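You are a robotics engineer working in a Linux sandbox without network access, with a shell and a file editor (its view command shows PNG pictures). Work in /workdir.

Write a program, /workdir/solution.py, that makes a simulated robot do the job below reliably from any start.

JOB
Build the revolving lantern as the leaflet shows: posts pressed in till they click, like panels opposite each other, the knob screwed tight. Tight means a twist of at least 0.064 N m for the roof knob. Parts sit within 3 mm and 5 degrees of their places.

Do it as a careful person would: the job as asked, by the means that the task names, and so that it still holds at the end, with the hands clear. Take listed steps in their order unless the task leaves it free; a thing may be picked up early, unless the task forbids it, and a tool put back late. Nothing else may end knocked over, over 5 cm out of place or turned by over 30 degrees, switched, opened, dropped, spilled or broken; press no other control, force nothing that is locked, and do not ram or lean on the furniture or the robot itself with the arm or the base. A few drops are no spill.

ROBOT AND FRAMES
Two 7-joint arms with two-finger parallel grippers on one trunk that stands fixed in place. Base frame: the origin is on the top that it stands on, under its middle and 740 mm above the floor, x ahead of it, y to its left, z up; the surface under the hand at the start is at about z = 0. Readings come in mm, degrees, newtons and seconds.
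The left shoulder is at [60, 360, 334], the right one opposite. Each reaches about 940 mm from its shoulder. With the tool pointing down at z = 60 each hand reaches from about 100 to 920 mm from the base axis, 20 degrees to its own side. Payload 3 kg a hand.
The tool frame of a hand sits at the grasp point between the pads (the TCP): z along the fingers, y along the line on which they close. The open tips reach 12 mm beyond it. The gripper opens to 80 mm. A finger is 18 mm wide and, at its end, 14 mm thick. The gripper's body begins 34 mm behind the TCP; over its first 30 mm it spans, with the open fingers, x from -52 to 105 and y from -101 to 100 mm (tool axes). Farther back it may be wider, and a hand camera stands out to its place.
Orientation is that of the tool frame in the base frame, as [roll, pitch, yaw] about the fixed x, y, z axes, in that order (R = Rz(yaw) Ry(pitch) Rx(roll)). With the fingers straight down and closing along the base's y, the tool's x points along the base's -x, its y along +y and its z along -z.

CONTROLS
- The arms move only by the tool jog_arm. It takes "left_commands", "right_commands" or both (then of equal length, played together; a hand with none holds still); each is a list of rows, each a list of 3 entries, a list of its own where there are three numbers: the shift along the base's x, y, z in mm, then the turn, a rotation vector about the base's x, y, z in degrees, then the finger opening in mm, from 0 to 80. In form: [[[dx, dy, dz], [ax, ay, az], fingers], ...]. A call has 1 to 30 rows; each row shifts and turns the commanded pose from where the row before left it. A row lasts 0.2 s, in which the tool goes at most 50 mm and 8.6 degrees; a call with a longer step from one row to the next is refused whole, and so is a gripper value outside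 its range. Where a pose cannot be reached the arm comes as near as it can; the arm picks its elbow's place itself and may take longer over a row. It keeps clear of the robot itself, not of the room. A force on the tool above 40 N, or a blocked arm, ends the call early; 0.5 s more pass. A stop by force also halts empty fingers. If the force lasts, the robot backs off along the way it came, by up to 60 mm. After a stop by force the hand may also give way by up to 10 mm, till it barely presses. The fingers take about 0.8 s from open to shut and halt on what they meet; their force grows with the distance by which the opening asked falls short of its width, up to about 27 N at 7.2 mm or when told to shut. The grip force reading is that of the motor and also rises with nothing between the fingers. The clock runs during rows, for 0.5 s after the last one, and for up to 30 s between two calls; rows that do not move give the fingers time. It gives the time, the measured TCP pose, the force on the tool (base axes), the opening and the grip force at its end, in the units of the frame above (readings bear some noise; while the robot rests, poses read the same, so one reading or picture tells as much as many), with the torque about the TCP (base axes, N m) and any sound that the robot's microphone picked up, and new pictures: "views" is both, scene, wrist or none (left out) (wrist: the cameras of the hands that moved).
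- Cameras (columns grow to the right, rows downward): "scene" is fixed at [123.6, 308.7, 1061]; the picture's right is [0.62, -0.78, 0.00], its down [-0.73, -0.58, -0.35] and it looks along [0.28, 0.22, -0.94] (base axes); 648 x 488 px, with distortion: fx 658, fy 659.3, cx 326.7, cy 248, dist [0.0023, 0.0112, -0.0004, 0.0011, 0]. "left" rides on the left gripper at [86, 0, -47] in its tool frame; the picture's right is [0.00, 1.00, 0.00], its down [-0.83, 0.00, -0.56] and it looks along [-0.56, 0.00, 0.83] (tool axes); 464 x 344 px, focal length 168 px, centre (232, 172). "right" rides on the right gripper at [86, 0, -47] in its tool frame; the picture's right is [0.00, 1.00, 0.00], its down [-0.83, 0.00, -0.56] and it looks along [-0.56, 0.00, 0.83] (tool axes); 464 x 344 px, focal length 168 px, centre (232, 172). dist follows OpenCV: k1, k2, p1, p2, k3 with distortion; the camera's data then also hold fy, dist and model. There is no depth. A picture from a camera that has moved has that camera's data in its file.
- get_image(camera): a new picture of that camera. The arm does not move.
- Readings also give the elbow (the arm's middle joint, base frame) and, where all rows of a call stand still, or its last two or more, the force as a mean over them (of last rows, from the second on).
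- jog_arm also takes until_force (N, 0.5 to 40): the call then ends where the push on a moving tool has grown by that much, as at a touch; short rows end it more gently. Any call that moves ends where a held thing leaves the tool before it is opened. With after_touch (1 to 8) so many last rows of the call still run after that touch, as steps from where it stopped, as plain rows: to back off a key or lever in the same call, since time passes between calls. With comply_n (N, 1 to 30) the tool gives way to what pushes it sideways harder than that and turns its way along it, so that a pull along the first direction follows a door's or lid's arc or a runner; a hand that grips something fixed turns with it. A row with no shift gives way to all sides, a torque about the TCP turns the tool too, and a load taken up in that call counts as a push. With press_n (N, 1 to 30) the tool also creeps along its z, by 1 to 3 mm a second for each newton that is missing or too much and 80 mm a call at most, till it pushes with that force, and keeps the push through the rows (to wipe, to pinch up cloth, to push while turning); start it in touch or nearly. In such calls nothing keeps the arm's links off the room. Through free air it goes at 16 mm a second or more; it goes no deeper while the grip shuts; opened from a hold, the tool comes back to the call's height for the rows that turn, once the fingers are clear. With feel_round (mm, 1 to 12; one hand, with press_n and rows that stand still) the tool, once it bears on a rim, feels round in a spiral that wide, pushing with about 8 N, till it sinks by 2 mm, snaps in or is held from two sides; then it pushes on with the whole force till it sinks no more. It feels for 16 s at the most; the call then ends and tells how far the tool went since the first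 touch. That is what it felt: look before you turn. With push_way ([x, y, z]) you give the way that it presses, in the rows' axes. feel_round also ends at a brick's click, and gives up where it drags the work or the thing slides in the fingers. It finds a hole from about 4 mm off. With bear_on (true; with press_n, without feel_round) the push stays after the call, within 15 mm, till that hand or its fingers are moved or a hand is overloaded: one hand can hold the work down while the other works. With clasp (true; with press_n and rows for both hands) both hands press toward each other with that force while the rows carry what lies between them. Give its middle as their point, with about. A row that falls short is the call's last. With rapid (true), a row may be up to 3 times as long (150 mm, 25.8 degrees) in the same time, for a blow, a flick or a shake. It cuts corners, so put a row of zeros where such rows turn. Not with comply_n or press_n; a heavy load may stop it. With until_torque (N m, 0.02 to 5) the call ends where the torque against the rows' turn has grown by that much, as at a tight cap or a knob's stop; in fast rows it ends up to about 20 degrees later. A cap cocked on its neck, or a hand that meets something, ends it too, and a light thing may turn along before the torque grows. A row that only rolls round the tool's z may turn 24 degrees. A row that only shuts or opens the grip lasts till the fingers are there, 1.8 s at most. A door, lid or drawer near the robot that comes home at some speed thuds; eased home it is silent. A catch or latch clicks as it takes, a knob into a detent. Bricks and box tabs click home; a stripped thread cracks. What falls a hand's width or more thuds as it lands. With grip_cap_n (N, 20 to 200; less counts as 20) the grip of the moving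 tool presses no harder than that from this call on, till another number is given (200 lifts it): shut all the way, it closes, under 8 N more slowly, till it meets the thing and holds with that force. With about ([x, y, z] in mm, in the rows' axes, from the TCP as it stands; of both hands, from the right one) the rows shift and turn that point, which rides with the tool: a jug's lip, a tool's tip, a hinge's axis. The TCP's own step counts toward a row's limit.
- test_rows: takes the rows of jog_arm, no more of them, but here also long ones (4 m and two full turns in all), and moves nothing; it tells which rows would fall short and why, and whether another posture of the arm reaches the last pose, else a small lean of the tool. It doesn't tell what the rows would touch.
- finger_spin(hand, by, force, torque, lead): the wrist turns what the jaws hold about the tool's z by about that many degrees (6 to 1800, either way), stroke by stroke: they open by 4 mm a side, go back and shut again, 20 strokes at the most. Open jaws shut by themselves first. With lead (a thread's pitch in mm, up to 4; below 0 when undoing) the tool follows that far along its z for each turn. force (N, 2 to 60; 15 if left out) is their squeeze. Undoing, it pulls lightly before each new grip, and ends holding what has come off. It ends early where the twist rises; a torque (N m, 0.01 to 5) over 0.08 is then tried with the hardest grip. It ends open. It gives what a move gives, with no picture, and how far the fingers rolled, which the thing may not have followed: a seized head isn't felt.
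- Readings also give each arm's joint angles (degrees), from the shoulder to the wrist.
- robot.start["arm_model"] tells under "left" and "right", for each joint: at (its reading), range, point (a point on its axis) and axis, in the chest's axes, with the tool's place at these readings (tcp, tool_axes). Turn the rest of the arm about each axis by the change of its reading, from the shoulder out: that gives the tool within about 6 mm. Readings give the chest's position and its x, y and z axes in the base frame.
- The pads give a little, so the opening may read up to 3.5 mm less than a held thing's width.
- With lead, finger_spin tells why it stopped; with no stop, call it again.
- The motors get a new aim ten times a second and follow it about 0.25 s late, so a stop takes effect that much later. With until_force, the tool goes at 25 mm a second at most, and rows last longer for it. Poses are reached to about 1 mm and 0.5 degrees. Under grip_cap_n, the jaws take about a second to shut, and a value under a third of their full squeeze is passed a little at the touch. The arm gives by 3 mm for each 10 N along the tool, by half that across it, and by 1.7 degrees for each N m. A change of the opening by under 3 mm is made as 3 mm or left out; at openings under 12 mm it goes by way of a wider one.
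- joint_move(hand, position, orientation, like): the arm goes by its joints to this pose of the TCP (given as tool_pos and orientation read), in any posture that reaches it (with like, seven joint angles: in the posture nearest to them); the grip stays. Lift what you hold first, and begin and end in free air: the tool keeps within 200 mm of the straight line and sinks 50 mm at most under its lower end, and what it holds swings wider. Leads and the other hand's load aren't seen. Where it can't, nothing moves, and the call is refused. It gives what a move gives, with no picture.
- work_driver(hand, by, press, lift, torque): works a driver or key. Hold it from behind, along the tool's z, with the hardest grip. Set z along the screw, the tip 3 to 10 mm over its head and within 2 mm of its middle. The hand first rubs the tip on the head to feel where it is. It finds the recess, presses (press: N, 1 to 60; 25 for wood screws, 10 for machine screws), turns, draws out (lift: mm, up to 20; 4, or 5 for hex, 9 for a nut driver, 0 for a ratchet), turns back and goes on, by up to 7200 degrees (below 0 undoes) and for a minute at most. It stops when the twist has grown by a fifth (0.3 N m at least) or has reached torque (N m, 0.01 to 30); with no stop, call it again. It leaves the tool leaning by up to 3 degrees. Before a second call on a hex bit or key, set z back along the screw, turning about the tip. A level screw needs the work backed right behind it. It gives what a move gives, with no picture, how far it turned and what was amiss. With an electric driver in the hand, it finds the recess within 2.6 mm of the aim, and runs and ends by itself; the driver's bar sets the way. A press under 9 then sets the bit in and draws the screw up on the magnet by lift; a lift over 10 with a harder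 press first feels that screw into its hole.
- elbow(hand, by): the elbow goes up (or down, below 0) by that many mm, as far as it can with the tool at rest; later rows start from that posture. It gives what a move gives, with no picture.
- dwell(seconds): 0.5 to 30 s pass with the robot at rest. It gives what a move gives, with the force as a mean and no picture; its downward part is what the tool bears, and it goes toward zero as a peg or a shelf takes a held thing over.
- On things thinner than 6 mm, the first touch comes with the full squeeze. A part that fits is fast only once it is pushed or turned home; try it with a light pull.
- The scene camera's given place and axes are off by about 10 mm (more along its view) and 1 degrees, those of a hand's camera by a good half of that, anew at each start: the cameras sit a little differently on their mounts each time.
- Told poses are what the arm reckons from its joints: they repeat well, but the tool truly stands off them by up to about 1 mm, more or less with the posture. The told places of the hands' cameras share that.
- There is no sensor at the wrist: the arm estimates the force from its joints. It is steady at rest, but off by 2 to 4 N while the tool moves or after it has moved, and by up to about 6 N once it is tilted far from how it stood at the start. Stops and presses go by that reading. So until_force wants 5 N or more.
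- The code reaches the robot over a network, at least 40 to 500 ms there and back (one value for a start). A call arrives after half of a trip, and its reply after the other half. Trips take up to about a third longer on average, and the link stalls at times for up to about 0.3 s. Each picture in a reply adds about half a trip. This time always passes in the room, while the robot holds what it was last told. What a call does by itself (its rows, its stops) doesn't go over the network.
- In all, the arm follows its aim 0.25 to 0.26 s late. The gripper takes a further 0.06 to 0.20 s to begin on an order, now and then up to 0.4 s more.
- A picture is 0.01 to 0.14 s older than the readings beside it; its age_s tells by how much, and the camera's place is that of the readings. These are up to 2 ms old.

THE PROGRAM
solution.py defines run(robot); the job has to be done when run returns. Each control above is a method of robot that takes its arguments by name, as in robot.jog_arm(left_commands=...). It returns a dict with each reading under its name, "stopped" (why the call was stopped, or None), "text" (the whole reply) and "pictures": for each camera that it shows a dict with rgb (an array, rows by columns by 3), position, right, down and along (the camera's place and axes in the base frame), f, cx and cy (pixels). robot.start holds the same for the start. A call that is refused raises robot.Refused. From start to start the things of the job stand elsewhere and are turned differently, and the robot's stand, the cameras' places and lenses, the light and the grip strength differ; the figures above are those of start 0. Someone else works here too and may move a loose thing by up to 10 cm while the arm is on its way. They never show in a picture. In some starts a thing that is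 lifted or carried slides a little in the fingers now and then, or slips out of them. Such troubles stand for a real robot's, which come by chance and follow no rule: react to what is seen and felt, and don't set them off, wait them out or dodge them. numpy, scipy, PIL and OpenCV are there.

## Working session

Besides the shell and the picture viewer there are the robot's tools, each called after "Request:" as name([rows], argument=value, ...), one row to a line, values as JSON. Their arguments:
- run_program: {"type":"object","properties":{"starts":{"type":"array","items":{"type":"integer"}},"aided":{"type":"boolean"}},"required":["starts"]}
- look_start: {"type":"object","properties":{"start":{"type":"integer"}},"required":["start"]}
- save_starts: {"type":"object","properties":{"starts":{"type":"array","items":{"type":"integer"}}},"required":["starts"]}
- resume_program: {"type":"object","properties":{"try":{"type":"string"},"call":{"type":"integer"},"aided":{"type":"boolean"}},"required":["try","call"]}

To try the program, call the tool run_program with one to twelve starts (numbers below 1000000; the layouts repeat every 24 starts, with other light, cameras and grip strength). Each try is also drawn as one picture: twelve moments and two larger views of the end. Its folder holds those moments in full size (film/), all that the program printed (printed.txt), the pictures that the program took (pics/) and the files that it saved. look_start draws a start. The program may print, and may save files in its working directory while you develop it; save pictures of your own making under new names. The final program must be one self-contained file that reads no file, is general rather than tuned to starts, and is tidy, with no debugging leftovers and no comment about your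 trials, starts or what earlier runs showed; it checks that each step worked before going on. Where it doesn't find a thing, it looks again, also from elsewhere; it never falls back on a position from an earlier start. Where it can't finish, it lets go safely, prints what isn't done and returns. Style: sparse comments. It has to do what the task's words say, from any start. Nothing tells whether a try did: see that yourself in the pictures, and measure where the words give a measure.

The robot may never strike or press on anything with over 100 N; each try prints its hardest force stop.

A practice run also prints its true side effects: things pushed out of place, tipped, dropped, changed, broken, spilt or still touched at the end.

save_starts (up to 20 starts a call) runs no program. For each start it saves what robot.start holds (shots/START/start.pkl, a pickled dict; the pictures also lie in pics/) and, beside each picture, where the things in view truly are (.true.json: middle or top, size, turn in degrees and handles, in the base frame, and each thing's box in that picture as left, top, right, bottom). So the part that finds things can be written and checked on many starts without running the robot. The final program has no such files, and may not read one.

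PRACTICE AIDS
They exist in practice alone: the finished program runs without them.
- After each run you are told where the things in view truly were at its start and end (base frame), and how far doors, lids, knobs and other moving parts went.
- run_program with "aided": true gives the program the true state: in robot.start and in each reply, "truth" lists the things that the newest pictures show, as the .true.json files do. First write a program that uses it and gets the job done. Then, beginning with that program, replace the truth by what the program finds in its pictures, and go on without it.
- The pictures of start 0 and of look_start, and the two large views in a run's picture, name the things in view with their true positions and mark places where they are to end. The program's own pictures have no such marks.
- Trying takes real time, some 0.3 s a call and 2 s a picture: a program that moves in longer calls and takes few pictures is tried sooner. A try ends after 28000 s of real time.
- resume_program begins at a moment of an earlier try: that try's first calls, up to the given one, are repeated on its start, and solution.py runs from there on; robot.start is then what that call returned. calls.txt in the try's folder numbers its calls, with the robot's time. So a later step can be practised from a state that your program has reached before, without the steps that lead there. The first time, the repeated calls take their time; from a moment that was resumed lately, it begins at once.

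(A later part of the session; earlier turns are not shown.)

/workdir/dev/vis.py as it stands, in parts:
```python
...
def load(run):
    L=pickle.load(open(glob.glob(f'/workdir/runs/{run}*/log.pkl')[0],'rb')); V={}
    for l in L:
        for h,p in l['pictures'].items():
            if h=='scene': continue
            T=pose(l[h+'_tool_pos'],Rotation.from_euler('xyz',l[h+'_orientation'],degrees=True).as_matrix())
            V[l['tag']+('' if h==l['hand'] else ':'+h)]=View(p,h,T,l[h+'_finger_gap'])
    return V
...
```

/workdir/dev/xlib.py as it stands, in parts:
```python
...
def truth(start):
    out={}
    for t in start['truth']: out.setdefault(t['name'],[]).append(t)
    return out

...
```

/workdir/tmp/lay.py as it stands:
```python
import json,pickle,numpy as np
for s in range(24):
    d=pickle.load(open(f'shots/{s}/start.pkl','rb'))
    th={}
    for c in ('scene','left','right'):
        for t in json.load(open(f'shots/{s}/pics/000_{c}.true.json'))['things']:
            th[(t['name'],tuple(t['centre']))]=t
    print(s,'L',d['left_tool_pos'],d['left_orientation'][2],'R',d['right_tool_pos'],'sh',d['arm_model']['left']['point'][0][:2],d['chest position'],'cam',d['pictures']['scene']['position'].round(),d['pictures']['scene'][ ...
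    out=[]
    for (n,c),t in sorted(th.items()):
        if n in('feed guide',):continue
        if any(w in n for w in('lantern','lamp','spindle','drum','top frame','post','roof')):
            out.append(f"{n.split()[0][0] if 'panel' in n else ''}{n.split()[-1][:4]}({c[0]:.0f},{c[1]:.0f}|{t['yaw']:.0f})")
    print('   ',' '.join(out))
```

```bash
cd /workdir; cat dev/ylib.py dev/tlib.py dev/e4.py dev/vis.py dev/mont.py; python3 tmp/lay.py
```

```text
import pickle
np.set_printoptions(precision=1, suppress=True, linewidth=170)
LOG=[]
def keep(a,tag):
    LOG.append(dict(tag=tag,hand=a.hand,**a.reading)); pickle.dump(LOG,open('log.pkl','wb'))
def show(a,tag):
    r=a.reading; extra=[l for l in r['text'].split('\n') if not l.startswith(('clock','left_','right_','chest','left joints','right joints'))]
    print(tag,r['clock'],a.tool[:3,3],'F',a.force,'M',r[a.hand+'_moment'],'gap',a.gap,r[a.hand+'_grasp_force'],' | '.join(extra)[:230])
def tell(a,*names,near=None):
    for t in a.reading.get('truth',[]):
        if any(n in t['name'] for n in names) and (near is None or np.hypot(*(np.array(t['centre'][:2])-near))<110): print('    truth',t['name'],t['centre'],t['yaw'],t['tilt'],t['foot_top_z'])
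def travel(a,goal,h=260,**k):
    a.go(*a.route(a.tool,goal,h)); a.raise_elbow(); a.go(goal,rest=1,**k)
def snap(a,tag):
    a.jog(a.rest_rows(1),look=True); keep(a,tag)
def probe(a,dz,n,tag,limit=14):
    f0=a.force
    for i in range(n):
        a.jog([[[0,0,-dz],[0,0,0],a.opening]]+a.rest_rows(1)); show(a,tag)
        if (a.force-f0)[2]>limit: break
def true_things(tr):
    out={}; n={}
    for t in tr:
        nm=t['name']; c=t['centre']; z=t['foot_top_z'][0]
        k={'lantern base':'base','round lamp':'lamp','brass spindle':'spindle','picture drum':'drum','top frame':'frame','lantern roof':'roof','grooved post':'post','roof knob':'knob'}.get(nm,'panel' if 'lantern panel' in nm else None)
        if not k: continue
        F=flat(c[0],c[1],z,t['yaw'])
        if k=='knob': F=flat(c[0],c[1],13,t['yaw'])@pose((0,0,0),turn((0,90,0)))@pose((0,0,-18))
        out.setdefault(k,[]).append(F)
    return out
def robot_ground():
    g=np.zeros(GRID.shape[:2],np.float32)
    for c,r in(((60,360),85),((60,-360),85),((0,0),60)): g[np.linalg.norm(GRID-c,axis=-1)<r]=450
    return g
def run(robot):
    arms={h:Arm(robot,h) for h in HANDS}
    tr={}
    def note(r):
        for t in r['truth']: tr[(t['name'],tuple(t['centre']))]=t
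    note(robot.start)
    def polar(a,bearing,radius,z,yaw,tilt):
        b=np.radians(bearing); return pose((a.shoulder[0]+radius*np.cos(b),a.shoulder[1]+radius*np.sin(b),z),downward(bearing+yaw,tilt))
    def park(a):
        travel(a,polar(a,-80*a.sense,380,380,0,0),360)
    for a in arms.values():
        a.opening=0.0; a.go(moved(a.tool,UP*max(1,360-a.tool[2,3])))
    L,R=arms['left'],arms['right']
    park(R)
    for i,(b,r) in enumerate(((62,400),(15,400),(-38,420))):
        travel(L,polar(L,b,r,310,0,-28),310,look=True); keep(L,'sL%d'%i); note(L.reading); show(L,'sL')
    def calib(a):
        T=true_things(tr.values()); B=T['base'][0]
        sp=Space(height_map([(SHAPES[k],F) for k in T for F in T[k]],robot_ground()),np.zeros(GRID.shape[:2],np.float32))
        az=a.bearing(B[:3,3])[0]
        a.opening=80.0
        for i,dy in enumerate((-80,30,140)):
            C=[];pr=[]
            for off in(0,-20,20,-40,40):
                for tilt in(0,-12,-24,12):
                    for d in(165,200,240):
                        Rm=downward(az+a.sense*(dy+off),tilt); cam=apply(B,(0,0,22))-d*(Rm@MOUNT_AXES[:,2])
                        C.append(pose(cam-Rm@MOUNT,Rm)); pr.append(abs(off)/40+abs(tilt+6)/30+(d-165)/50)
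            c=a.strain(C)+sp.cost(a,C,80)+pr
            g=C[int(c.argmin())]
            ok=a.reaches(a.route(a.tool,g,200))
            travel(a,g,200,look=True); keep(a,'c%s%d'%(a.hand[0],i)); show(a,'c %.1f %s'%(c.min(),ok)); 
    calib(L); park(L)
    for i,(b,r) in enumerate(((72,560),(45,430))):
        travel(R,polar(R,b,r,310,0,-28),310,look=True); keep(R,'sR%d'%i); note(R.reading); show(R,'sR')
    calib(R); park(R)
    R.jog(R.rest_rows(1),views='scene'); keep(R,'scene'); note(R.reading)
    pickle.dump(list(tr.values()),open('truth.pkl','wb'))
import sys,pickle,glob
sys.path.insert(0,'/workdir/dev')
import numpy as np
np.set_printoptions(precision=2,suppress=True,linewidth=160)
for f in ('a_geom','b_vision'): exec(open(f'/workdir/src/{f}.py').read())
from mont import mont
def load(run):
    L=pickle.load(open(glob.glob(f'/workdir/runs/{run}*/log.pkl')[0],'rb')); V={}
    for l in L:
        for h,p in l['pictures'].items():
            if h=='scene': continue
            T=pose(l[h+'_tool_pos'],Rotation.from_euler('xyz',l[h+'_orientation'],degrees=True).as_matrix())
            V[l['tag']+('' if h==l['hand'] else ':'+h)]=View(p,h,T,l[h+'_finger_gap'])
    return V
def overlay(entries,s=4,pad=12,box=None):
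    v=entries[0][0]; im=cv2.resize(v.rgb[:,:,::-1].astype(np.uint8),None,fx=s,fy=s,interpolation=cv2.INTER_CUBIC); allp=[]
    for e in entries:
        S=Sight(*e)
        if not len(S.points): continue
        S.measure(2)
        ok=((np.abs(S.offsets)<0.9)&(S.weights>0.15)).any(1)
        for p,o in zip(S.pixels,ok):
            cv2.circle(im,tuple(int(round(t*16)) for t in (p+0.5)*s-0.5),20,(0,255,0) if o else (255,0,255),-1,cv2.LINE_AA,4)
        allp.append(S.pixels)
    if box is None and allp:
        a=np.vstack(allp); box=[*np.maximum(a.min(0)-pad,0),*(a.max(0)+pad)]
    if box is not None:
        b=[int(t*s) for t in box]; im=im[b[1]:b[3],b[0]:b[2]]
    return im
def fitdims(make,d0,views,frame0,cam,spread_pose,others=lambda F:(),reaches=(4,3,2,2,2),sd=3.0,perview=0.0):
    names=list(d0); n=len(names); x=np.zeros(6+n+(3*len(views) if perview else 0))
    sp=np.array(list(spread_pose)+[sd]*n+([perview]*(3*len(views)) if perview else []))
    def ent(x):
        sh=make(**{k:d0[k]+x[6+i] for i,k in enumerate(names)}); F=frame0@nudge(x[:6])
        return [(v,moved(cam(v),x[6+n+3*j:9+n+3*j] if perview else 0),sh,F,others(F)) for j,v in enumerate(views)]
    for reach in reaches:
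        S=[Sight(*e) for e in ent(x)]
        U=[i for i,s in enumerate(S) if len(s.points)]
        for i in U: S[i].measure(reach)
        def sh(xx):
            E=ent(xx); out=[]
            for i in U:
                v,c,shp,F,_=E[i]; P=shp.outline(apply(inverse(F),c[:3,3]))[S[i].keep,:3]
                out.append(((v.project(apply(F,P),c)-S[i].pixels)*S[i].normal).sum(1))
            return np.concatenate(out)
        J=np.column_stack([sh(x+e)/0.01 for e in np.eye(len(x))*0.01])
        O=np.vstack([S[i].offsets for i in U]);W=np.vstack([S[i].weights for i in U]); ch=np.zeros(len(x))
        for w in np.geomspace(reach*.6,reach*.25,5):
            m=O-(J@ch)[:,None]; vo=W*np.exp(-.5*(m/w)**2); pk=vo.argmax(1)[:,None]; wt=np.take_along_axis(vo,pk,1)[:,0]/.36
            N=J.T@(J*wt[:,None])+np.diag(sp**-2.); ch=np.linalg.solve(N,J.T@(wt*np.take_along_axis(O,pk,1)[:,0])-x/sp**2)
        x=x+ch
    sg=np.sqrt(np.diag(np.linalg.inv(N)))
    E=ent(x); F=E[0][3]
    print('pose',F[:3,3],turn_of(F),'share %.2f'%((np.abs(m)<.9)&(W>.15)).any(1).mean(),' '.join(f'{k}={d0[k]+x[6+i]:.2f}({sg[6+i]:.2f})' for i,k in enumerate(names)))
    return E
MOUNT=np.array([86,0,-47.])
def cam0(v): return pose(apply(v.tool,MOUNT),v.told[:3,:3])
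def baseshape():
    s=Shape(); s.square(68,22,RED,24); s.ring(18.6,22,ANY,32)
    for a in(-1,1):
        for b in(-1,1): s.square(5.6,22,DARK,4,(a*54,b*54))
    s.block((-68,-68,0),(68,68,22)); return s
def calib(vs,F0,allv):
    B=baseshape()
    x,sh,db=fit(lambda x:[(v,cam0(v)@nudge(x[:6]),B,F0@flat(x[6],x[7],0,x[8])) for v in vs],[6,6,6,1,1,1,1,1,1],(16,10,6,4,2,2))
    print('calib',x,sh)
    for v in allv: v.camera=cam0(v)@nudge(x[:6])
    return x
def ortho(v,origin,ex,ey,xr,yr,s=8,grid=10):
    xs=np.arange(xr[0],xr[1],1/s); ys=np.arange(yr[1],yr[0],-1/s)
    P=np.array(origin,float)+xs[None,:,None]*np.array(ex,float)+ys[:,None,None]*np.array(ey,float)
    g=v.project(P).astype(np.float32)
    im=cv2.remap(v.rgb[:,:,::-1].astype(np.uint8),g,None,cv2.INTER_CUBIC)
    for y in range(int(np.ceil(yr[0]/grid)*grid),int(yr[1]),grid):
        r=int((yr[1]-y)*s); cv2.line(im,(0,r),(14,r),(255,255,0),1); cv2.putText(im,str(y),(16,r+4),0,0.4,(255,255,0),1)
    for x in range(int(np.ceil(xr[0]/grid)*grid),int(xr[1]),grid):
        c=int((x-xr[0])*s); cv2.line(im,(c,im.shape[0]-12),(c,im.shape[0]),(255,255,0),1)
    return im
def side(v,at,xr,yr,s=8):
    d=v.camera[:3,3]-at; d[2]=0; d=unit(d); return ortho(v,at,np.cross(UP,d),UP,xr,yr,s)
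import pickle,cv2,numpy as np,sys
def mont(ims,f,cols=2,s=2,crop=None):
    a=[]
    for n,im in ims:
        if crop: im=im[crop[1]:crop[3],crop[0]:crop[2]]
        b=cv2.resize(np.ascontiguousarray(im),None,fx=s,fy=s,interpolation=cv2.INTER_CUBIC)
        cv2.putText(b,n,(4,16),0,0.55,(255,255,0),2); a.append(b)
    H=max(b.shape[0] for b in a);W=max(b.shape[1] for b in a)
    a=[np.pad(b,((0,H-b.shape[0]),(0,W-b.shape[1]),(0,0))) for b in a]
    while len(a)%cols: a.append(a[0]*0)
    cv2.imwrite(f,np.vstack([np.hstack(a[i:i+cols]) for i in range(0,len(a),cols)]))
if __name__=='__main__':
    import argparse
    p=argparse.ArgumentParser();p.add_argument('run');p.add_argument('tags');p.add_argument('-o',default='tmp/a.png');p.add_argument('-c',type=int,default=2);p.add_argument('-s',type=float,default=2);p.add_argument('--crop')
    a=p.parse_args()
    import glob
    L=pickle.load(open(glob.glob(f'runs/{a.run}*/log.pkl')[0],'rb'))
    ims=[]
    for t in a.tags.split(','):
        t,_,c=t.partition(':')
        l=[l for l in L if l['tag']==t][-1]
        ims.append((t,l['pictures'][c or l['hand']]['rgb'][:,:,::-1]))
    mont(ims,a.o,a.c,a.s,[int(v) for v in a.crop.split(',')] if a.crop else None)
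0 L [69.4, 780.2, 253.4] 180.0 R [480.1, 69.5, 272.8] sh [60.0, 360.0] [0.1, -0.2, 334.2] cam [ 124.  309. 1061.] 658.0 167.5
    spin(162,666|-85) post(207,669|-85) post(252,673|-85) post(297,677|-85) post(342,680|-85) base(344,285|-150) roof(443,513|-94) drum(491,307|103) rpane(450,713|-71) rpane(488,726|-71) knob(259,748|168) lamp(315,811|-50) fram(219,514|68) ypane(526,739|-71) ypane(564,752|-71)
1 L [485.3, 461.8, 248.0] 179.9 R [630.7, 19.2, 250.6] sh [60.0, 360.0] [0.2, 0.0, 333.9] cam [ 88. 163. 984.] 613.1 167.5
    spin(261,274|-89) post(306,274|-89) post(351,275|-89) post(396,275|-89) post(441,275|-89) base(326,-86|-101) leaf(651,8|-88) roof(447,99|-101) drum(493,-48|36) rpane(421,395|-94) rpane(461,392|-94) knob(325,189|-175) lamp(300,362|163) fram(139,59|178) ypane(501,390|-94) ypane(541,387|-94)
2 L [392.4, 501.0, 323.2] -179.7 R [610.5, 70.8, 312.0] sh [60.0, 360.0] [-0.0, -0.0, 333.9] cam [ 144.  153. 1014.] 481.2 167.5
    spin(249,337|-90) post(294,337|-90) post(339,336|-90) post(384,336|-90) post(429,336|-90) base(240,-70|135) leaf(635,135|-90) roof(430,135|-87) drum(462,-105|117) rpane(403,442|-102) rpane(442,433|-102) knob(486,250|-43) lamp(260,417|-75) fram(141,154|-96) ypane(481,425|-102) ypane(521,417|-102)
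3 L [387.4, 429.1, 279.3] -179.9 R [604.3, 92.9, 243.1] sh [60.0, 360.0] [0.1, 0.0, 334.0] cam [-157. -294.  649.] 638.7 167.5
    spin(238,353|-89) post(283,354|-89) post(328,355|-89) post(373,356|-89) post(418,357|-89) base(241,-12|-99) leaf(629,195|-94) roof(386,194|174) drum(413,24|158) rpane(375,475|-82) rpane(415,480|-82) knob(319,421|-117) lamp(162,435|-45) fram(210,216|0) ypane(454,486|-82) ypane(494,492|-82)
4 L [484.7, 465.0, 306.0] -180.0 R [556.1, -65.4, 341.2] sh [60.0, 360.0] [-0.0, -0.0, 333.8] cam [  68.   56. 1009.] 478.0 167.5
    spin(240,260|-90) post(285,260|-90) post(330,260|-90) post(375,260|-90) post(420,260|-90) base(228,-90|80) leaf(647,81|-91) roof(425,16|-165) drum(393,-173|87) rpane(364,398|-111) rpane(401,384|-111) knob(378,186|-149) lamp(157,253|99) fram(202,116|107) ypane(438,369|-111) ypane(476,354|-111)
5 L [308.3, 448.4, 351.2] 180.0 R [577.7, 8.5, 312.7] sh [60.0, 360.0] [0.0, 0.2, 333.9] cam [ 153.  160. 1014.] 466.1 167.5
    spin(285,380|-97) post(329,375|-97) post(374,369|-97) post(419,363|-97) post(463,357|-97) base(214,-11|-74) leaf(649,99|-91) roof(460,233|2) drum(331,245|-149) rpane(398,473|-87) rpane(438,475|-87) knob(241,484|167) lamp(165,451|-175) fram(190,222|-162) ypane(478,477|-87) ypane(518,479|-87)
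6 L [466.9, 502.0, 349.4] -179.9 R [555.9, -63.5, 307.7] sh [60.0, 360.0] [-0.2, 0.0, 334.0] cam [ 140.  134. 1008.] 571.0 167.5
    spin(248,265|-97) post(293,259|-97) post(338,254|-97) post(382,249|-97) post(427,244|-97) base(306,-74|-85) leaf(643,93|-93) roof(426,95|-90) drum(472,-116|94) rpane(462,373|-86) rpane(502,376|-86) knob(281,429|-29) lamp(257,339|-40) fram(189,113|-110) ypane(542,378|-86) ypane(582,381|-86)
7 L [324.0, 502.7, 330.3] 180.0 R [563.4, 91.0, 288.4] sh [60.0, 360.0] [0.1, -0.1, 334.0] cam [ 63.  45. 964.] 446.8 167.5
    spin(240,360|-90) post(285,360|-90) post(330,360|-90) post(375,360|-90) post(420,360|-90) base(182,47|-151) leaf(631,136|-93) roof(423,164|79) drum(380,-59|-116) rpane(346,468|-73) rpane(384,480|-73) knob(161,427|155) lamp(523,404|99) fram(256,245|-93) ypane(422,492|-73) ypane(461,503|-73)
8 L [427.6, 460.8, 352.2] -179.9 R [609.8, 23.0, 253.5] sh [60.0, 360.0] [0.2, -0.0, 334.1] cam [142.  79. 988.] 531.8 167.5
    spin(304,482|-94) post(349,478|-94) post(394,475|-94) post(439,471|-94) post(483,468|-94) base(292,107|95) leaf(635,261|-88) roof(447,341|-89) drum(454,146|160) rpane(246,593|-93) rpane(286,590|-93) lamp(199,473|167) fram(245,339|5) ypane(326,588|-93) ypane(366,586|-93)
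9 L [414.3, 499.2, 353.2] 180.0 R [606.6, -6.5, 256.2] sh [60.0, 360.0] [0.0, 0.0, 333.9] cam [ 135.  -67. 1010.] 430.4 167.5
    spin(320,250|-85) post(365,254|-85) post(409,258|-85) post(454,263|-85) post(499,267|-85) base(198,-58|99) leaf(647,54|-88) roof(411,89|166) drum(387,-91|6) rpane(353,376|-87) rpane(393,378|-87) knob(213,393|41) lamp(606,338|20) fram(143,132|-14) ypane(433,379|-87) ypane(473,381|-87)
10 L [415.3, 560.9, 352.8] 179.9 R [560.1, -12.5, 330.1] sh [60.0, 360.0] [-0.1, -0.1, 333.9] cam [  64.   29. 1036.] 464.8 167.5
    spin(188,271|-91) post(233,270|-91) post(278,269|-91) post(323,269|-91) post(368,268|-91) base(245,-61|-159) leaf(654,41|-89) roof(444,120|15) drum(412,-72|36) rpane(443,326|-60) rpane(478,346|-60) knob(107,141|-144) lamp(247,377|-139) fram(275,120|-90) ypane(512,367|-60) ypane(547,387|-60)
11 L [491.5, 458.3, 296.1] 180.0 R [485.1, 9.7, 261.5] sh [60.0, 360.0] [-0.0, 0.1, 334.0] cam [-47.  79. 942.] 466.5 167.5
    spin(233,282|-97) post(278,276|-97) post(322,271|-97) post(367,266|-97) post(412,260|-97) base(219,-39|179) leaf(656,53|-90) roof(446,50|73) drum(394,-115|-150) rpane(470,326|-88) rpane(510,327|-88) knob(233,424|133) lamp(493,425|-30) fram(213,127|-92) ypane(550,329|-88) ypane(590,330|-88)
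12 L [441.7, 506.0, 286.9] -180.0 R [557.4, 52.5, 321.3] sh [60.0, 360.0] [0.0, -0.1, 334.1] cam [  73. 1022.  748.] 541.6 167.5
    spin(251,565|-91) post(296,564|-91) post(341,563|-91) post(386,562|-91) post(431,561|-91) base(250,197|64) roof(445,411|-87) drum(441,248|118) hold(341,563|89) rpane(440,653|-91) rpane(480,652|-91) knob(111,644|170) lamp(226,638|11) fram(254,424|27) ypane(520,651|-91) ypane(560,651|-91)
13 L [434.6, 333.7, 324.5] 180.0 R [636.7, -44.2, 301.4] sh [60.0, 360.0] [-0.1, 0.0, 334.1] cam [ 140.   -9. 1037.] 372.4 167.5
    spin(314,247|-85) post(359,251|-85) post(404,255|-85) post(448,259|-85) post(493,263|-85) base(182,-108|111) leaf(649,45|-90) roof(447,39|73) drum(351,-106|103) rpane(387,376|-80) rpane(426,383|-80) knob(204,417|-137) lamp(31,231|92) fram(261,85|-72) ypane(466,390|-80) ypane(505,397|-80)
14 L [68.7, 779.6, 283.9] -180.0 R [650.5, 41.2, 254.5] sh [60.0, 360.0] [-0.0, -0.1, 334.0] cam [  96.  563. 1111.] 395.6 167.5
    spin(171,573|-89) post(216,574|-89) post(261,574|-89) post(306,575|-89) post(351,576|-89) base(216,210|-136) roof(440,380|-178) drum(429,146|-67) rpane(415,691|-102) rpane(454,682|-102) knob(490,513|-102) lamp(156,655|98) fram(268,440|169) ypane(493,673|-102) ypane(532,665|-102)
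15 L [68.8, 779.7, 291.7] 180.0 R [517.1, 28.9, 281.6] sh [60.0, 360.0] [-0.1, 0.2, 334.1] cam [  92.  337. 1060.] 618.7 167.5
    spin(213,554|-87) post(258,556|-87) post(302,558|-87) post(347,560|-87) post(392,562|-87) base(261,185|-43) roof(420,395|81) drum(417,193|48) rpane(352,675|-90) rpane(392,675|-90) knob(184,617|11) lamp(549,682|122) fram(244,396|12) ypane(432,675|-90) ypane(472,675|-90)
16 L [326.9, 505.3, 326.0] 180.0 R [552.4, 5.0, 336.2] sh [60.0, 360.0] [-0.1, -0.0, 333.9] cam [ 114.   73. 1026.] 512.2 167.5
    spin(242,332|-91) post(287,332|-91) post(332,331|-91) post(377,331|-91) post(422,330|-91) base(239,-10|-177) leaf(654,111|-89) roof(451,140|101) drum(486,-84|133) rpane(342,462|-83) rpane(381,467|-83) knob(87,198|106) lamp(175,441|62) fram(234,177|-92) ypane(421,472|-83) ypane(461,477|-83)
17 L [415.9, 508.3, 298.4] 179.9 R [660.3, 17.0, 254.1] sh [60.0, 360.0] [0.1, 0.2, 333.9] cam [  39.   47. 1013.] 452.4 167.5
    spin(240,260|-90) post(285,260|-90) post(330,260|-90) post(375,260|-90) post(420,260|-90) base(226,-84|166) leaf(650,117|-89) roof(451,79|-89) drum(409,-96|-122) rpane(402,401|-92) rpane(442,399|-92) knob(503,221|-81) lamp(260,371|-59) fram(250,121|-123) ypane(482,398|-92) ypane(522,396|-92)
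18 L [456.8, 479.7, 298.2] 180.0 R [557.4, 37.1, 277.7] sh [60.0, 360.0] [0.2, 0.1, 333.9] cam [ 124.  109. 1036.] 501.4 167.5
    spin(276,272|-95) post(320,268|-95) post(365,265|-95) post(410,261|-95) post(455,257|-95) base(223,-90|65) leaf(653,84|-89) roof(431,106|-88) drum(469,-196|-175) rpane(464,369|-78) rpane(503,378|-78) knob(211,320|-107) lamp(146,245|87) fram(224,105|-74) ypane(542,386|-78) ypane(581,395|-78)
19 L [68.4, 779.9, 247.2] -179.9 R [581.2, 7.6, 333.8] sh [60.0, 360.0] [0.1, 0.2, 333.9] cam [  84.  718. 1051.] 453.3 167.5
    spin(273,585|-91) post(318,584|-91) post(363,583|-91) post(408,582|-91) post(453,582|-91) base(232,201|107) roof(442,463|174) drum(442,223|71) rpane(244,703|-94) rpane(284,701|-94) knob(136,509|-164) lamp(113,571|-23) fram(284,383|-89) ypane(324,698|-94) ypane(364,695|-94)
20 L [500.5, 464.7, 305.1] 179.9 R [589.7, -56.2, 325.1] sh [60.0, 360.0] [-0.1, -0.2, 334.0] cam [  31.   99. 1004.] 571.3 167.5
    spin(210,270|-91) post(255,269|-91) post(300,268|-91) post(345,267|-91) post(390,267|-91) base(370,-132|89) leaf(625,59|-85) roof(424,136|3) drum(371,12|-5) rpane(325,389|-98) rpane(364,383|-98) knob(509,365|93) lamp(236,405|-159) fram(230,77|-98) ypane(404,377|-98) ypane(443,371|-98)
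21 L [492.1, 457.2, 257.7] -180.0 R [583.6, -56.3, 262.6] sh [60.0, 360.0] [-0.1, 0.1, 334.0] cam [ 103.  203. 1026.] 554.1 167.5
    spin(263,254|-81) post(308,261|-81) post(352,268|-81) post(396,275|-81) post(441,283|-81) base(186,-118|-65) leaf(609,38|-90) roof(410,83|-96) drum(437,-153|96) rpane(386,380|-86) rpane(426,383|-86) knob(149,275|72) lamp(268,403|-110) fram(245,82|174) ypane(466,386|-86) ypane(506,389|-86)
22 L [558.4, 373.8, 290.6] 180.0 R [676.4, -153.4, 336.2] sh [60.0, 360.0] [0.0, 0.1, 334.0] cam [  48.   30. 1051.] 495.3 167.5
    spin(162,234|-93) post(207,232|-93) post(252,230|-93) post(297,228|-93) post(342,225|-93) base(199,-163|-6) leaf(644,-36|-93) roof(430,28|-91) drum(481,-171|165) rpane(445,248|-77) rpane(484,257|-77) knob(226,323|-6) lamp(294,300|-159) fram(179,65|-37) ypane(523,266|-77) ypane(562,274|-77)
23 L [523.4, 421.3, 309.8] 180.0 R [683.6, -21.8, 297.6] sh [60.0, 360.0] [-0.1, -0.1, 333.9] cam [ 101.   25. 1032.] 498.3 167.5
    spin(333,242|-95) post(378,238|-95) post(423,234|-95) post(468,230|-95) post(513,225|-95) base(207,-102|-148) leaf(650,-7|-89) roof(456,100|76) drum(422,-131|30) rpane(366,345|-88) rpane(406,347|-88) knob(268,136|53) lamp(240,413|122) fram(128,109|174) ypane(446,348|-88) ypane(486,349|-88)
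```

View /workdir/start0/pics/000_scene.png

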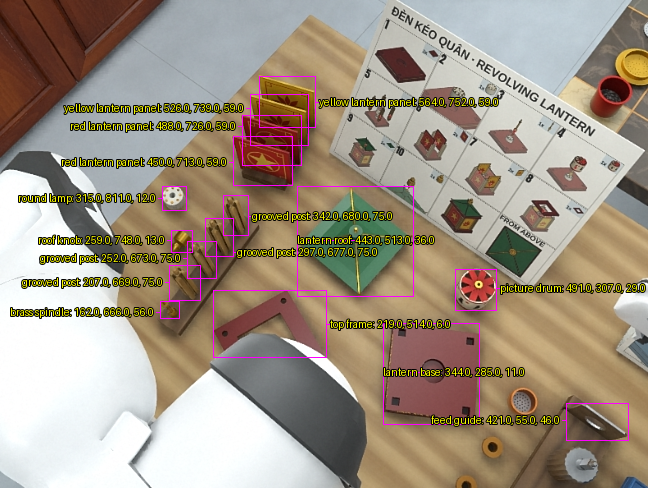

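View /workdir/tmp/leaf.png

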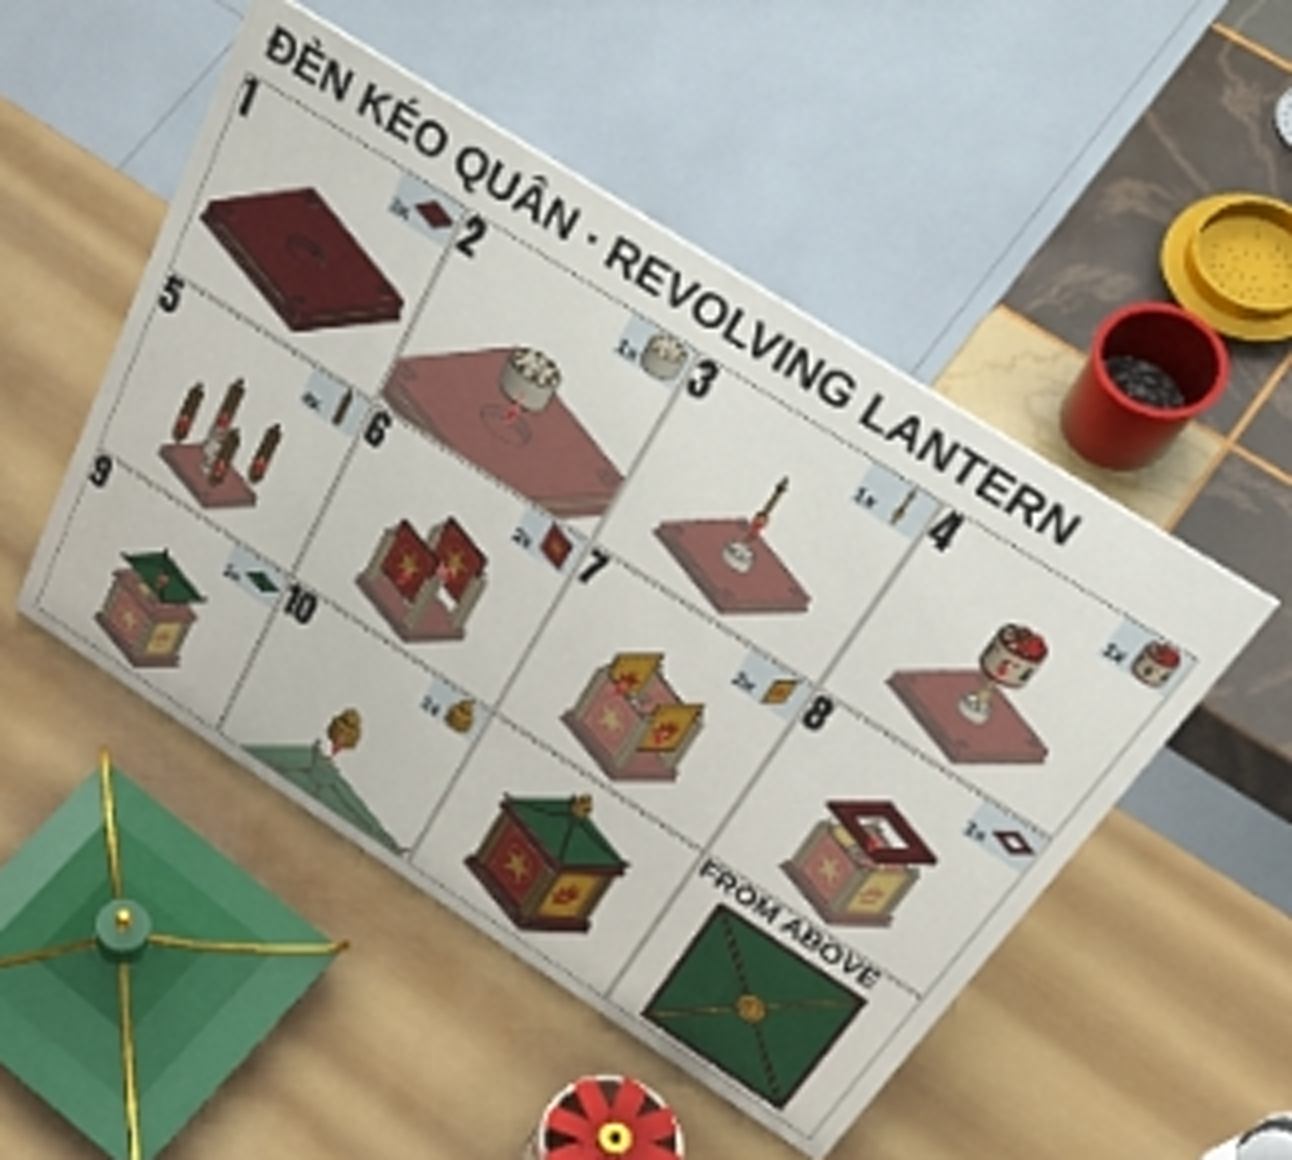

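```bash
cd /workdir; python3 dev/mont.py 006_start2 sL0,sL1,sL2,sR0,sR1,cl0 -c 3 -s 1.4; cat shots/2/pics/*scene*.true.json | head -60; ls shots/2 shots/2/pics runs/006_start2
```

```text
{"time_s": 0.0, "things": [{"name": "lantern base", "centre": [240.0, -70.0, 11.0], "size": [140.0, 140.0, 22.0], "yaw": 135.0, "tilt": 0, "foot_top_z": [0.0, 22.0], "box": [388, 226, 483, 319]}, {"name": "red lantern panel", "centre": [403.0, 442.0, 59.0], "size": [98.0, 3.0, 108.0], "yaw": -102.0, "tilt": 2, "foot_top_z": [5.0, 113.0], "box": [177, 119, 233, 158]}, {"name": "yellow lantern panel", "centre": [481.0, 425.0, 59.0], "size": [98.0, 3.0, 108.0], "yaw": -102.0, "tilt": 2, "foot_top_z": [5.0, 113.0], "box": [195, 82, 249, 124]}, {"name": "red lantern panel", "centre": [442.0, 433.0, 59.0], "size": [98.0, 3.0, 108.0], "yaw": -102.0, "tilt": 2, "foot_top_z": [5.0, 113.0], "box": [186, 101, 241, 141]}, {"name": "yellow lantern panel", "centre": [521.0, 417.0, 59.0], "size": [98.0, 3.0, 108.0], "yaw": -102.0, "tilt": 2, "foot_top_z": [5.0, 113.0], "box": [203, 64, 256, 108]}, {"name": "round lamp", "centre": [260.0, 417.0, 12.0], "size": [36.0, 36.0, 24.0], "yaw": -75.0, "tilt": 0, "foot_top_z": [0.0, 24.0], "box": [198, 205, 217, 224]}, {"name": "brass spindle", "centre": [249.0, 337.0, 56.0], "size": [14.0, 14.0, 104.0], "yaw": -90.0, "tilt": 0, "foot_top_z": [4.0, 108.0], "box": [234, 219, 246, 230]}, {"name": "picture drum", "centre": [462.0, -105.0, 29.0], "size": [57.0, 56.0, 58.0], "yaw": 117.0, "tilt": 0, "foot_top_z": [0.0, 58.0], "box": [455, 154, 490, 187]}, {"name": "top frame", "centre": [141.0, 154.0, 6.0], "size": [136.0, 136.0, 11.0], "yaw": -96.0, "tilt": 0, "foot_top_z": [0.0, 11.0], "box": [277, 255, 361, 339]}, {"name": "lantern roof", "centre": [430.0, 135.0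, 36.0], "size": [132.0, 132.0, 72.0], "yaw": -87.0, "tilt": 0, "foot_top_z": [0.0, 72.0], "box": [319, 126, 393, 200]}, {"name": "grooved post", "centre": [429.0, 336.0, 75.0], "size": [18.0, 18.0, 137.0], "yaw": -90.0, "tilt": 0, "foot_top_z": [6.0, 143.0], "box": [250, 121, 268, 150]}, {"name": "grooved post", "centre": [384.0, 336.0, 75.0], "size": [18.0, 18.0, 137.0], "yaw": -90.0, "tilt": 0, "foot_top_z": [6.0, 143.0], "box": [245, 144, 263, 170]}, {"name": "grooved post", "centre": [339.0, 336.0, 75.0], "size": [18.0, 18.0, 137.0], "yaw": -90.0, "tilt": 0, "foot_top_z": [6.0, 143.0], "box": [239, 167, 259, 190]}, {"name": "grooved post", "centre": [294.0, 337.0, 75.0], "size": [18.0, 18.0, 137.0], "yaw": -90.0, "tilt": 0, "foot_top_z": [6.0, 143.0], "box": [233, 189, 254, 211]}, {"name": "roof knob", "centre": [486.0, 250.0, 13.0], "size": [26.0, 26.0, 36.0], "yaw": -43.0, "tilt": 90, "foot_top_z": [0.0, 26.0], "box": [298, 123, 316, 137]}, {"name": "lantern leaflet", "centre": [635.0, 135.0, 133.0], "size": [420.0, 193.0, 265.0], "yaw": -90.0, "tilt": 0, "foot_top_z": [0.0, 265.0], "box": [271, 0, 519, 136]}]}runs/006_start2:
calls.txt
film
film.png
log.pkl
pics
printed.txt
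solution.py
truth.pkl

shots/2:
pics
start.pkl

shots/2/pics:
000_left.json
000_left.png
000_left.true.json
000_right.json
000_right.png
000_right.true.json
000_scene.json
000_scene.png
000_scene.true.json
```

View /workdir/tmp/a.png

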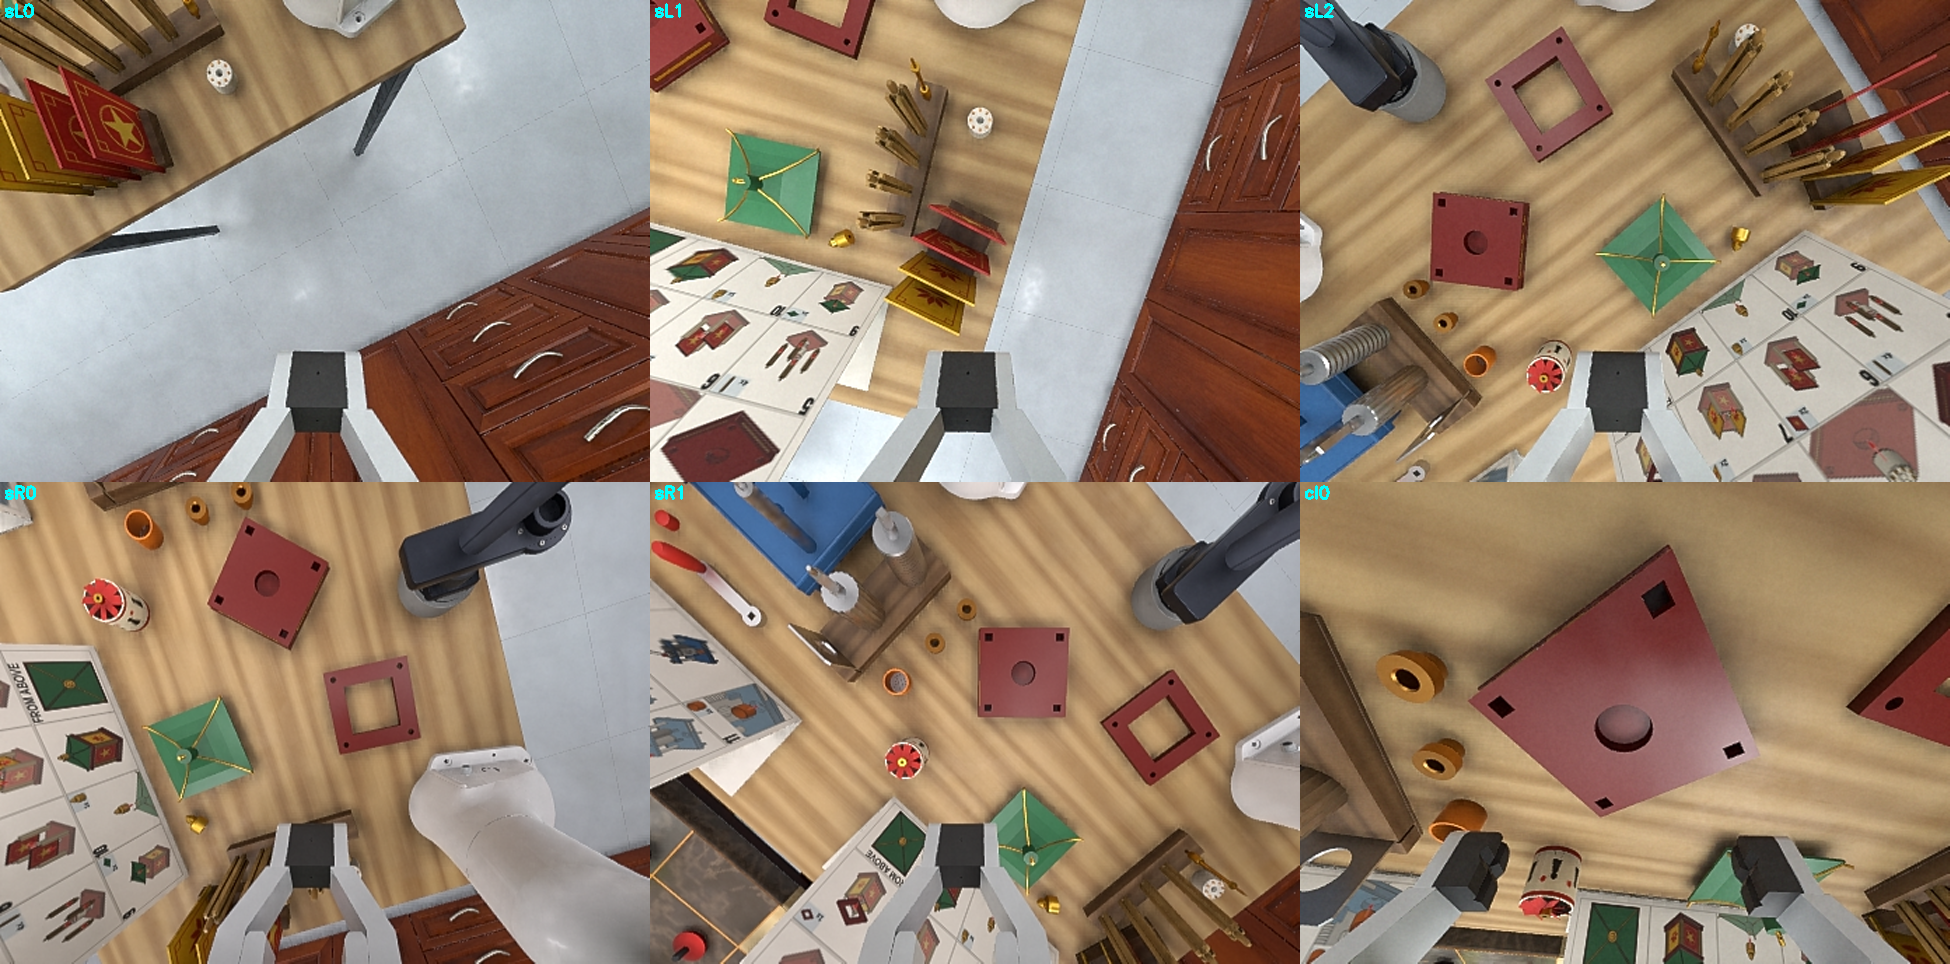

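```bash
cd /workdir; python3 - <<'E'
import pickle,numpy as np
s=pickle.load(open('shots/14/start.pkl','rb'))
print(s.keys()); print(s['arm_model']['left']['range'])
for r in ('006_start14','006_start2'):
    for t in pickle.load(open(f'runs/{r}/truth.pkl','rb')):
        if 'post' not in t['name'] and 'panel' not in t['name']: print(r,t['name'],t['centre'],t['size'],t['yaw'])
E
python3 dev/mont.py 006_start14 sL0,sL1,sL2,sR0,sR1,scene:scene -c 3 -s 1.1; cat runs/005_start1/printed.txt | tail -5 | cut -c1-400
```

```text
dict_keys(['stopped', 'text', 'clock', 'left_tool_pos', 'left_orientation', 'left_wrist_force', 'left_moment', 'left_finger_gap', 'left_grasp_force', 'left_joint angles', 'left_elbow', 'right_tool_pos', 'right_orientation', 'right_wrist_force', 'right_moment', 'right_finger_gap', 'right_grasp_force', 'right_joint angles', 'right_elbow', 'chest position', 'chest axes', 'pictures', 'arm_model'])
[[-164.0, 164.0], [-99.0, 99.0], [-164.0, 164.0], [6.0, 174.0], [-164.0, 164.0], [-33.0, 179.0], [-209.0, 119.0]]
006_start14 lantern base [216.0, 210.0, 11.0] [140.0, 140.0, 22.0] -136.0
006_start14 round lamp [156.0, 655.0, 12.0] [36.0, 36.0, 24.0] 98.0
006_start14 brass spindle [171.0, 573.0, 56.0] [14.0, 14.0, 104.0] -89.0
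006_start14 picture drum [429.0, 146.0, 29.0] [57.0, 56.0, 58.0] -67.0
006_start14 top frame [268.0, 440.0, 6.0] [136.0, 136.0, 11.0] 169.0
006_start14 lantern roof [440.0, 380.0, 36.0] [132.0, 132.0, 72.0] -178.0
006_start14 roof knob [490.0, 513.0, 13.0] [26.0, 26.0, 36.0] -102.0
006_start14 feed guide [421.0, -45.0, 46.0] [72.0, 3.0, 84.0] -90.0
006_start14 lantern leaflet [641.0, 323.0, 133.0] [420.0, 193.0, 265.0] -91.0
006_start14 fluted roller [345.0, -45.0, 81.0] [48.0, 48.0, 150.0] -90.0
006_start14 juice strainer [390.0, 50.0, 13.0] [40.0, 40.0, 26.0] -90.0
006_start14 bronze bush [235.0, 50.0, 11.0] [30.0, 29.0, 21.0] -90.0
006_start14 ringed roller [255.0, -45.0, 70.0] [48.0, 48.0, 128.0] -90.0
006_start2 lantern base [240.0, -70.0, 11.0] [140.0, 140.0, 22.0] 135.0
006_start2 round lamp [260.0, 417.0, 12.0] [36.0, 36.0, 24.0] -75.0
006_start2 brass spindle [249.0, 337.0, 56.0] [14.0, 14.0, 104.0] -90.0
006_start2 picture drum [462.0, -105.0, 29.0] [57.0, 56.0, 58.0] 117.0
006_start2 top frame [141.0, 154.0, 6.0] [136.0, 136.0, 11.0] -96.0
006_start2 lantern roof [430.0, 135.0, 36.0] [132.0, 132.0, 72.0] -87.0
006_start2 roof knob [486.0, 250.0, 13.0] [26.0, 26.0, 36.0] -43.0
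006_start2 lantern leaflet [635.0, 135.0, 133.0] [420.0, 193.0, 265.0] -90.0
006_start2 juice strainer [390.0, -200.0, 13.0] [40.0, 40.0, 26.0] -90.0
lamp 62.8 [325.7 -85.3  26.3] F [-1.  -0.6  2.1] M [0.04, -0.08, 0.12] gap 0.0 22.1 stops so far: 1, the hardest at 56 N
lamp 64.0 [325.7 -85.3  26.2] F [-0.8 -1.4  4.3] M [0.07, -0.06, 0.09] gap 0.0 21.9 stops so far: 1, the hardest at 56 N
    truth lantern base [326.0, -86.0, 69.0] -101.0 0 [58.0, 80.0]
    truth round lamp [300.0, 362.0, 12.0] 163.0 0 [0.0, 24.0]
spin 85.2 [260.  274.3 124.7] F [ 0.2 -0.6 -3.2] M [0.03, 0.02, 0.13] gap 5.7 0.1 stops so far: 1, the hardest at 56 N
```

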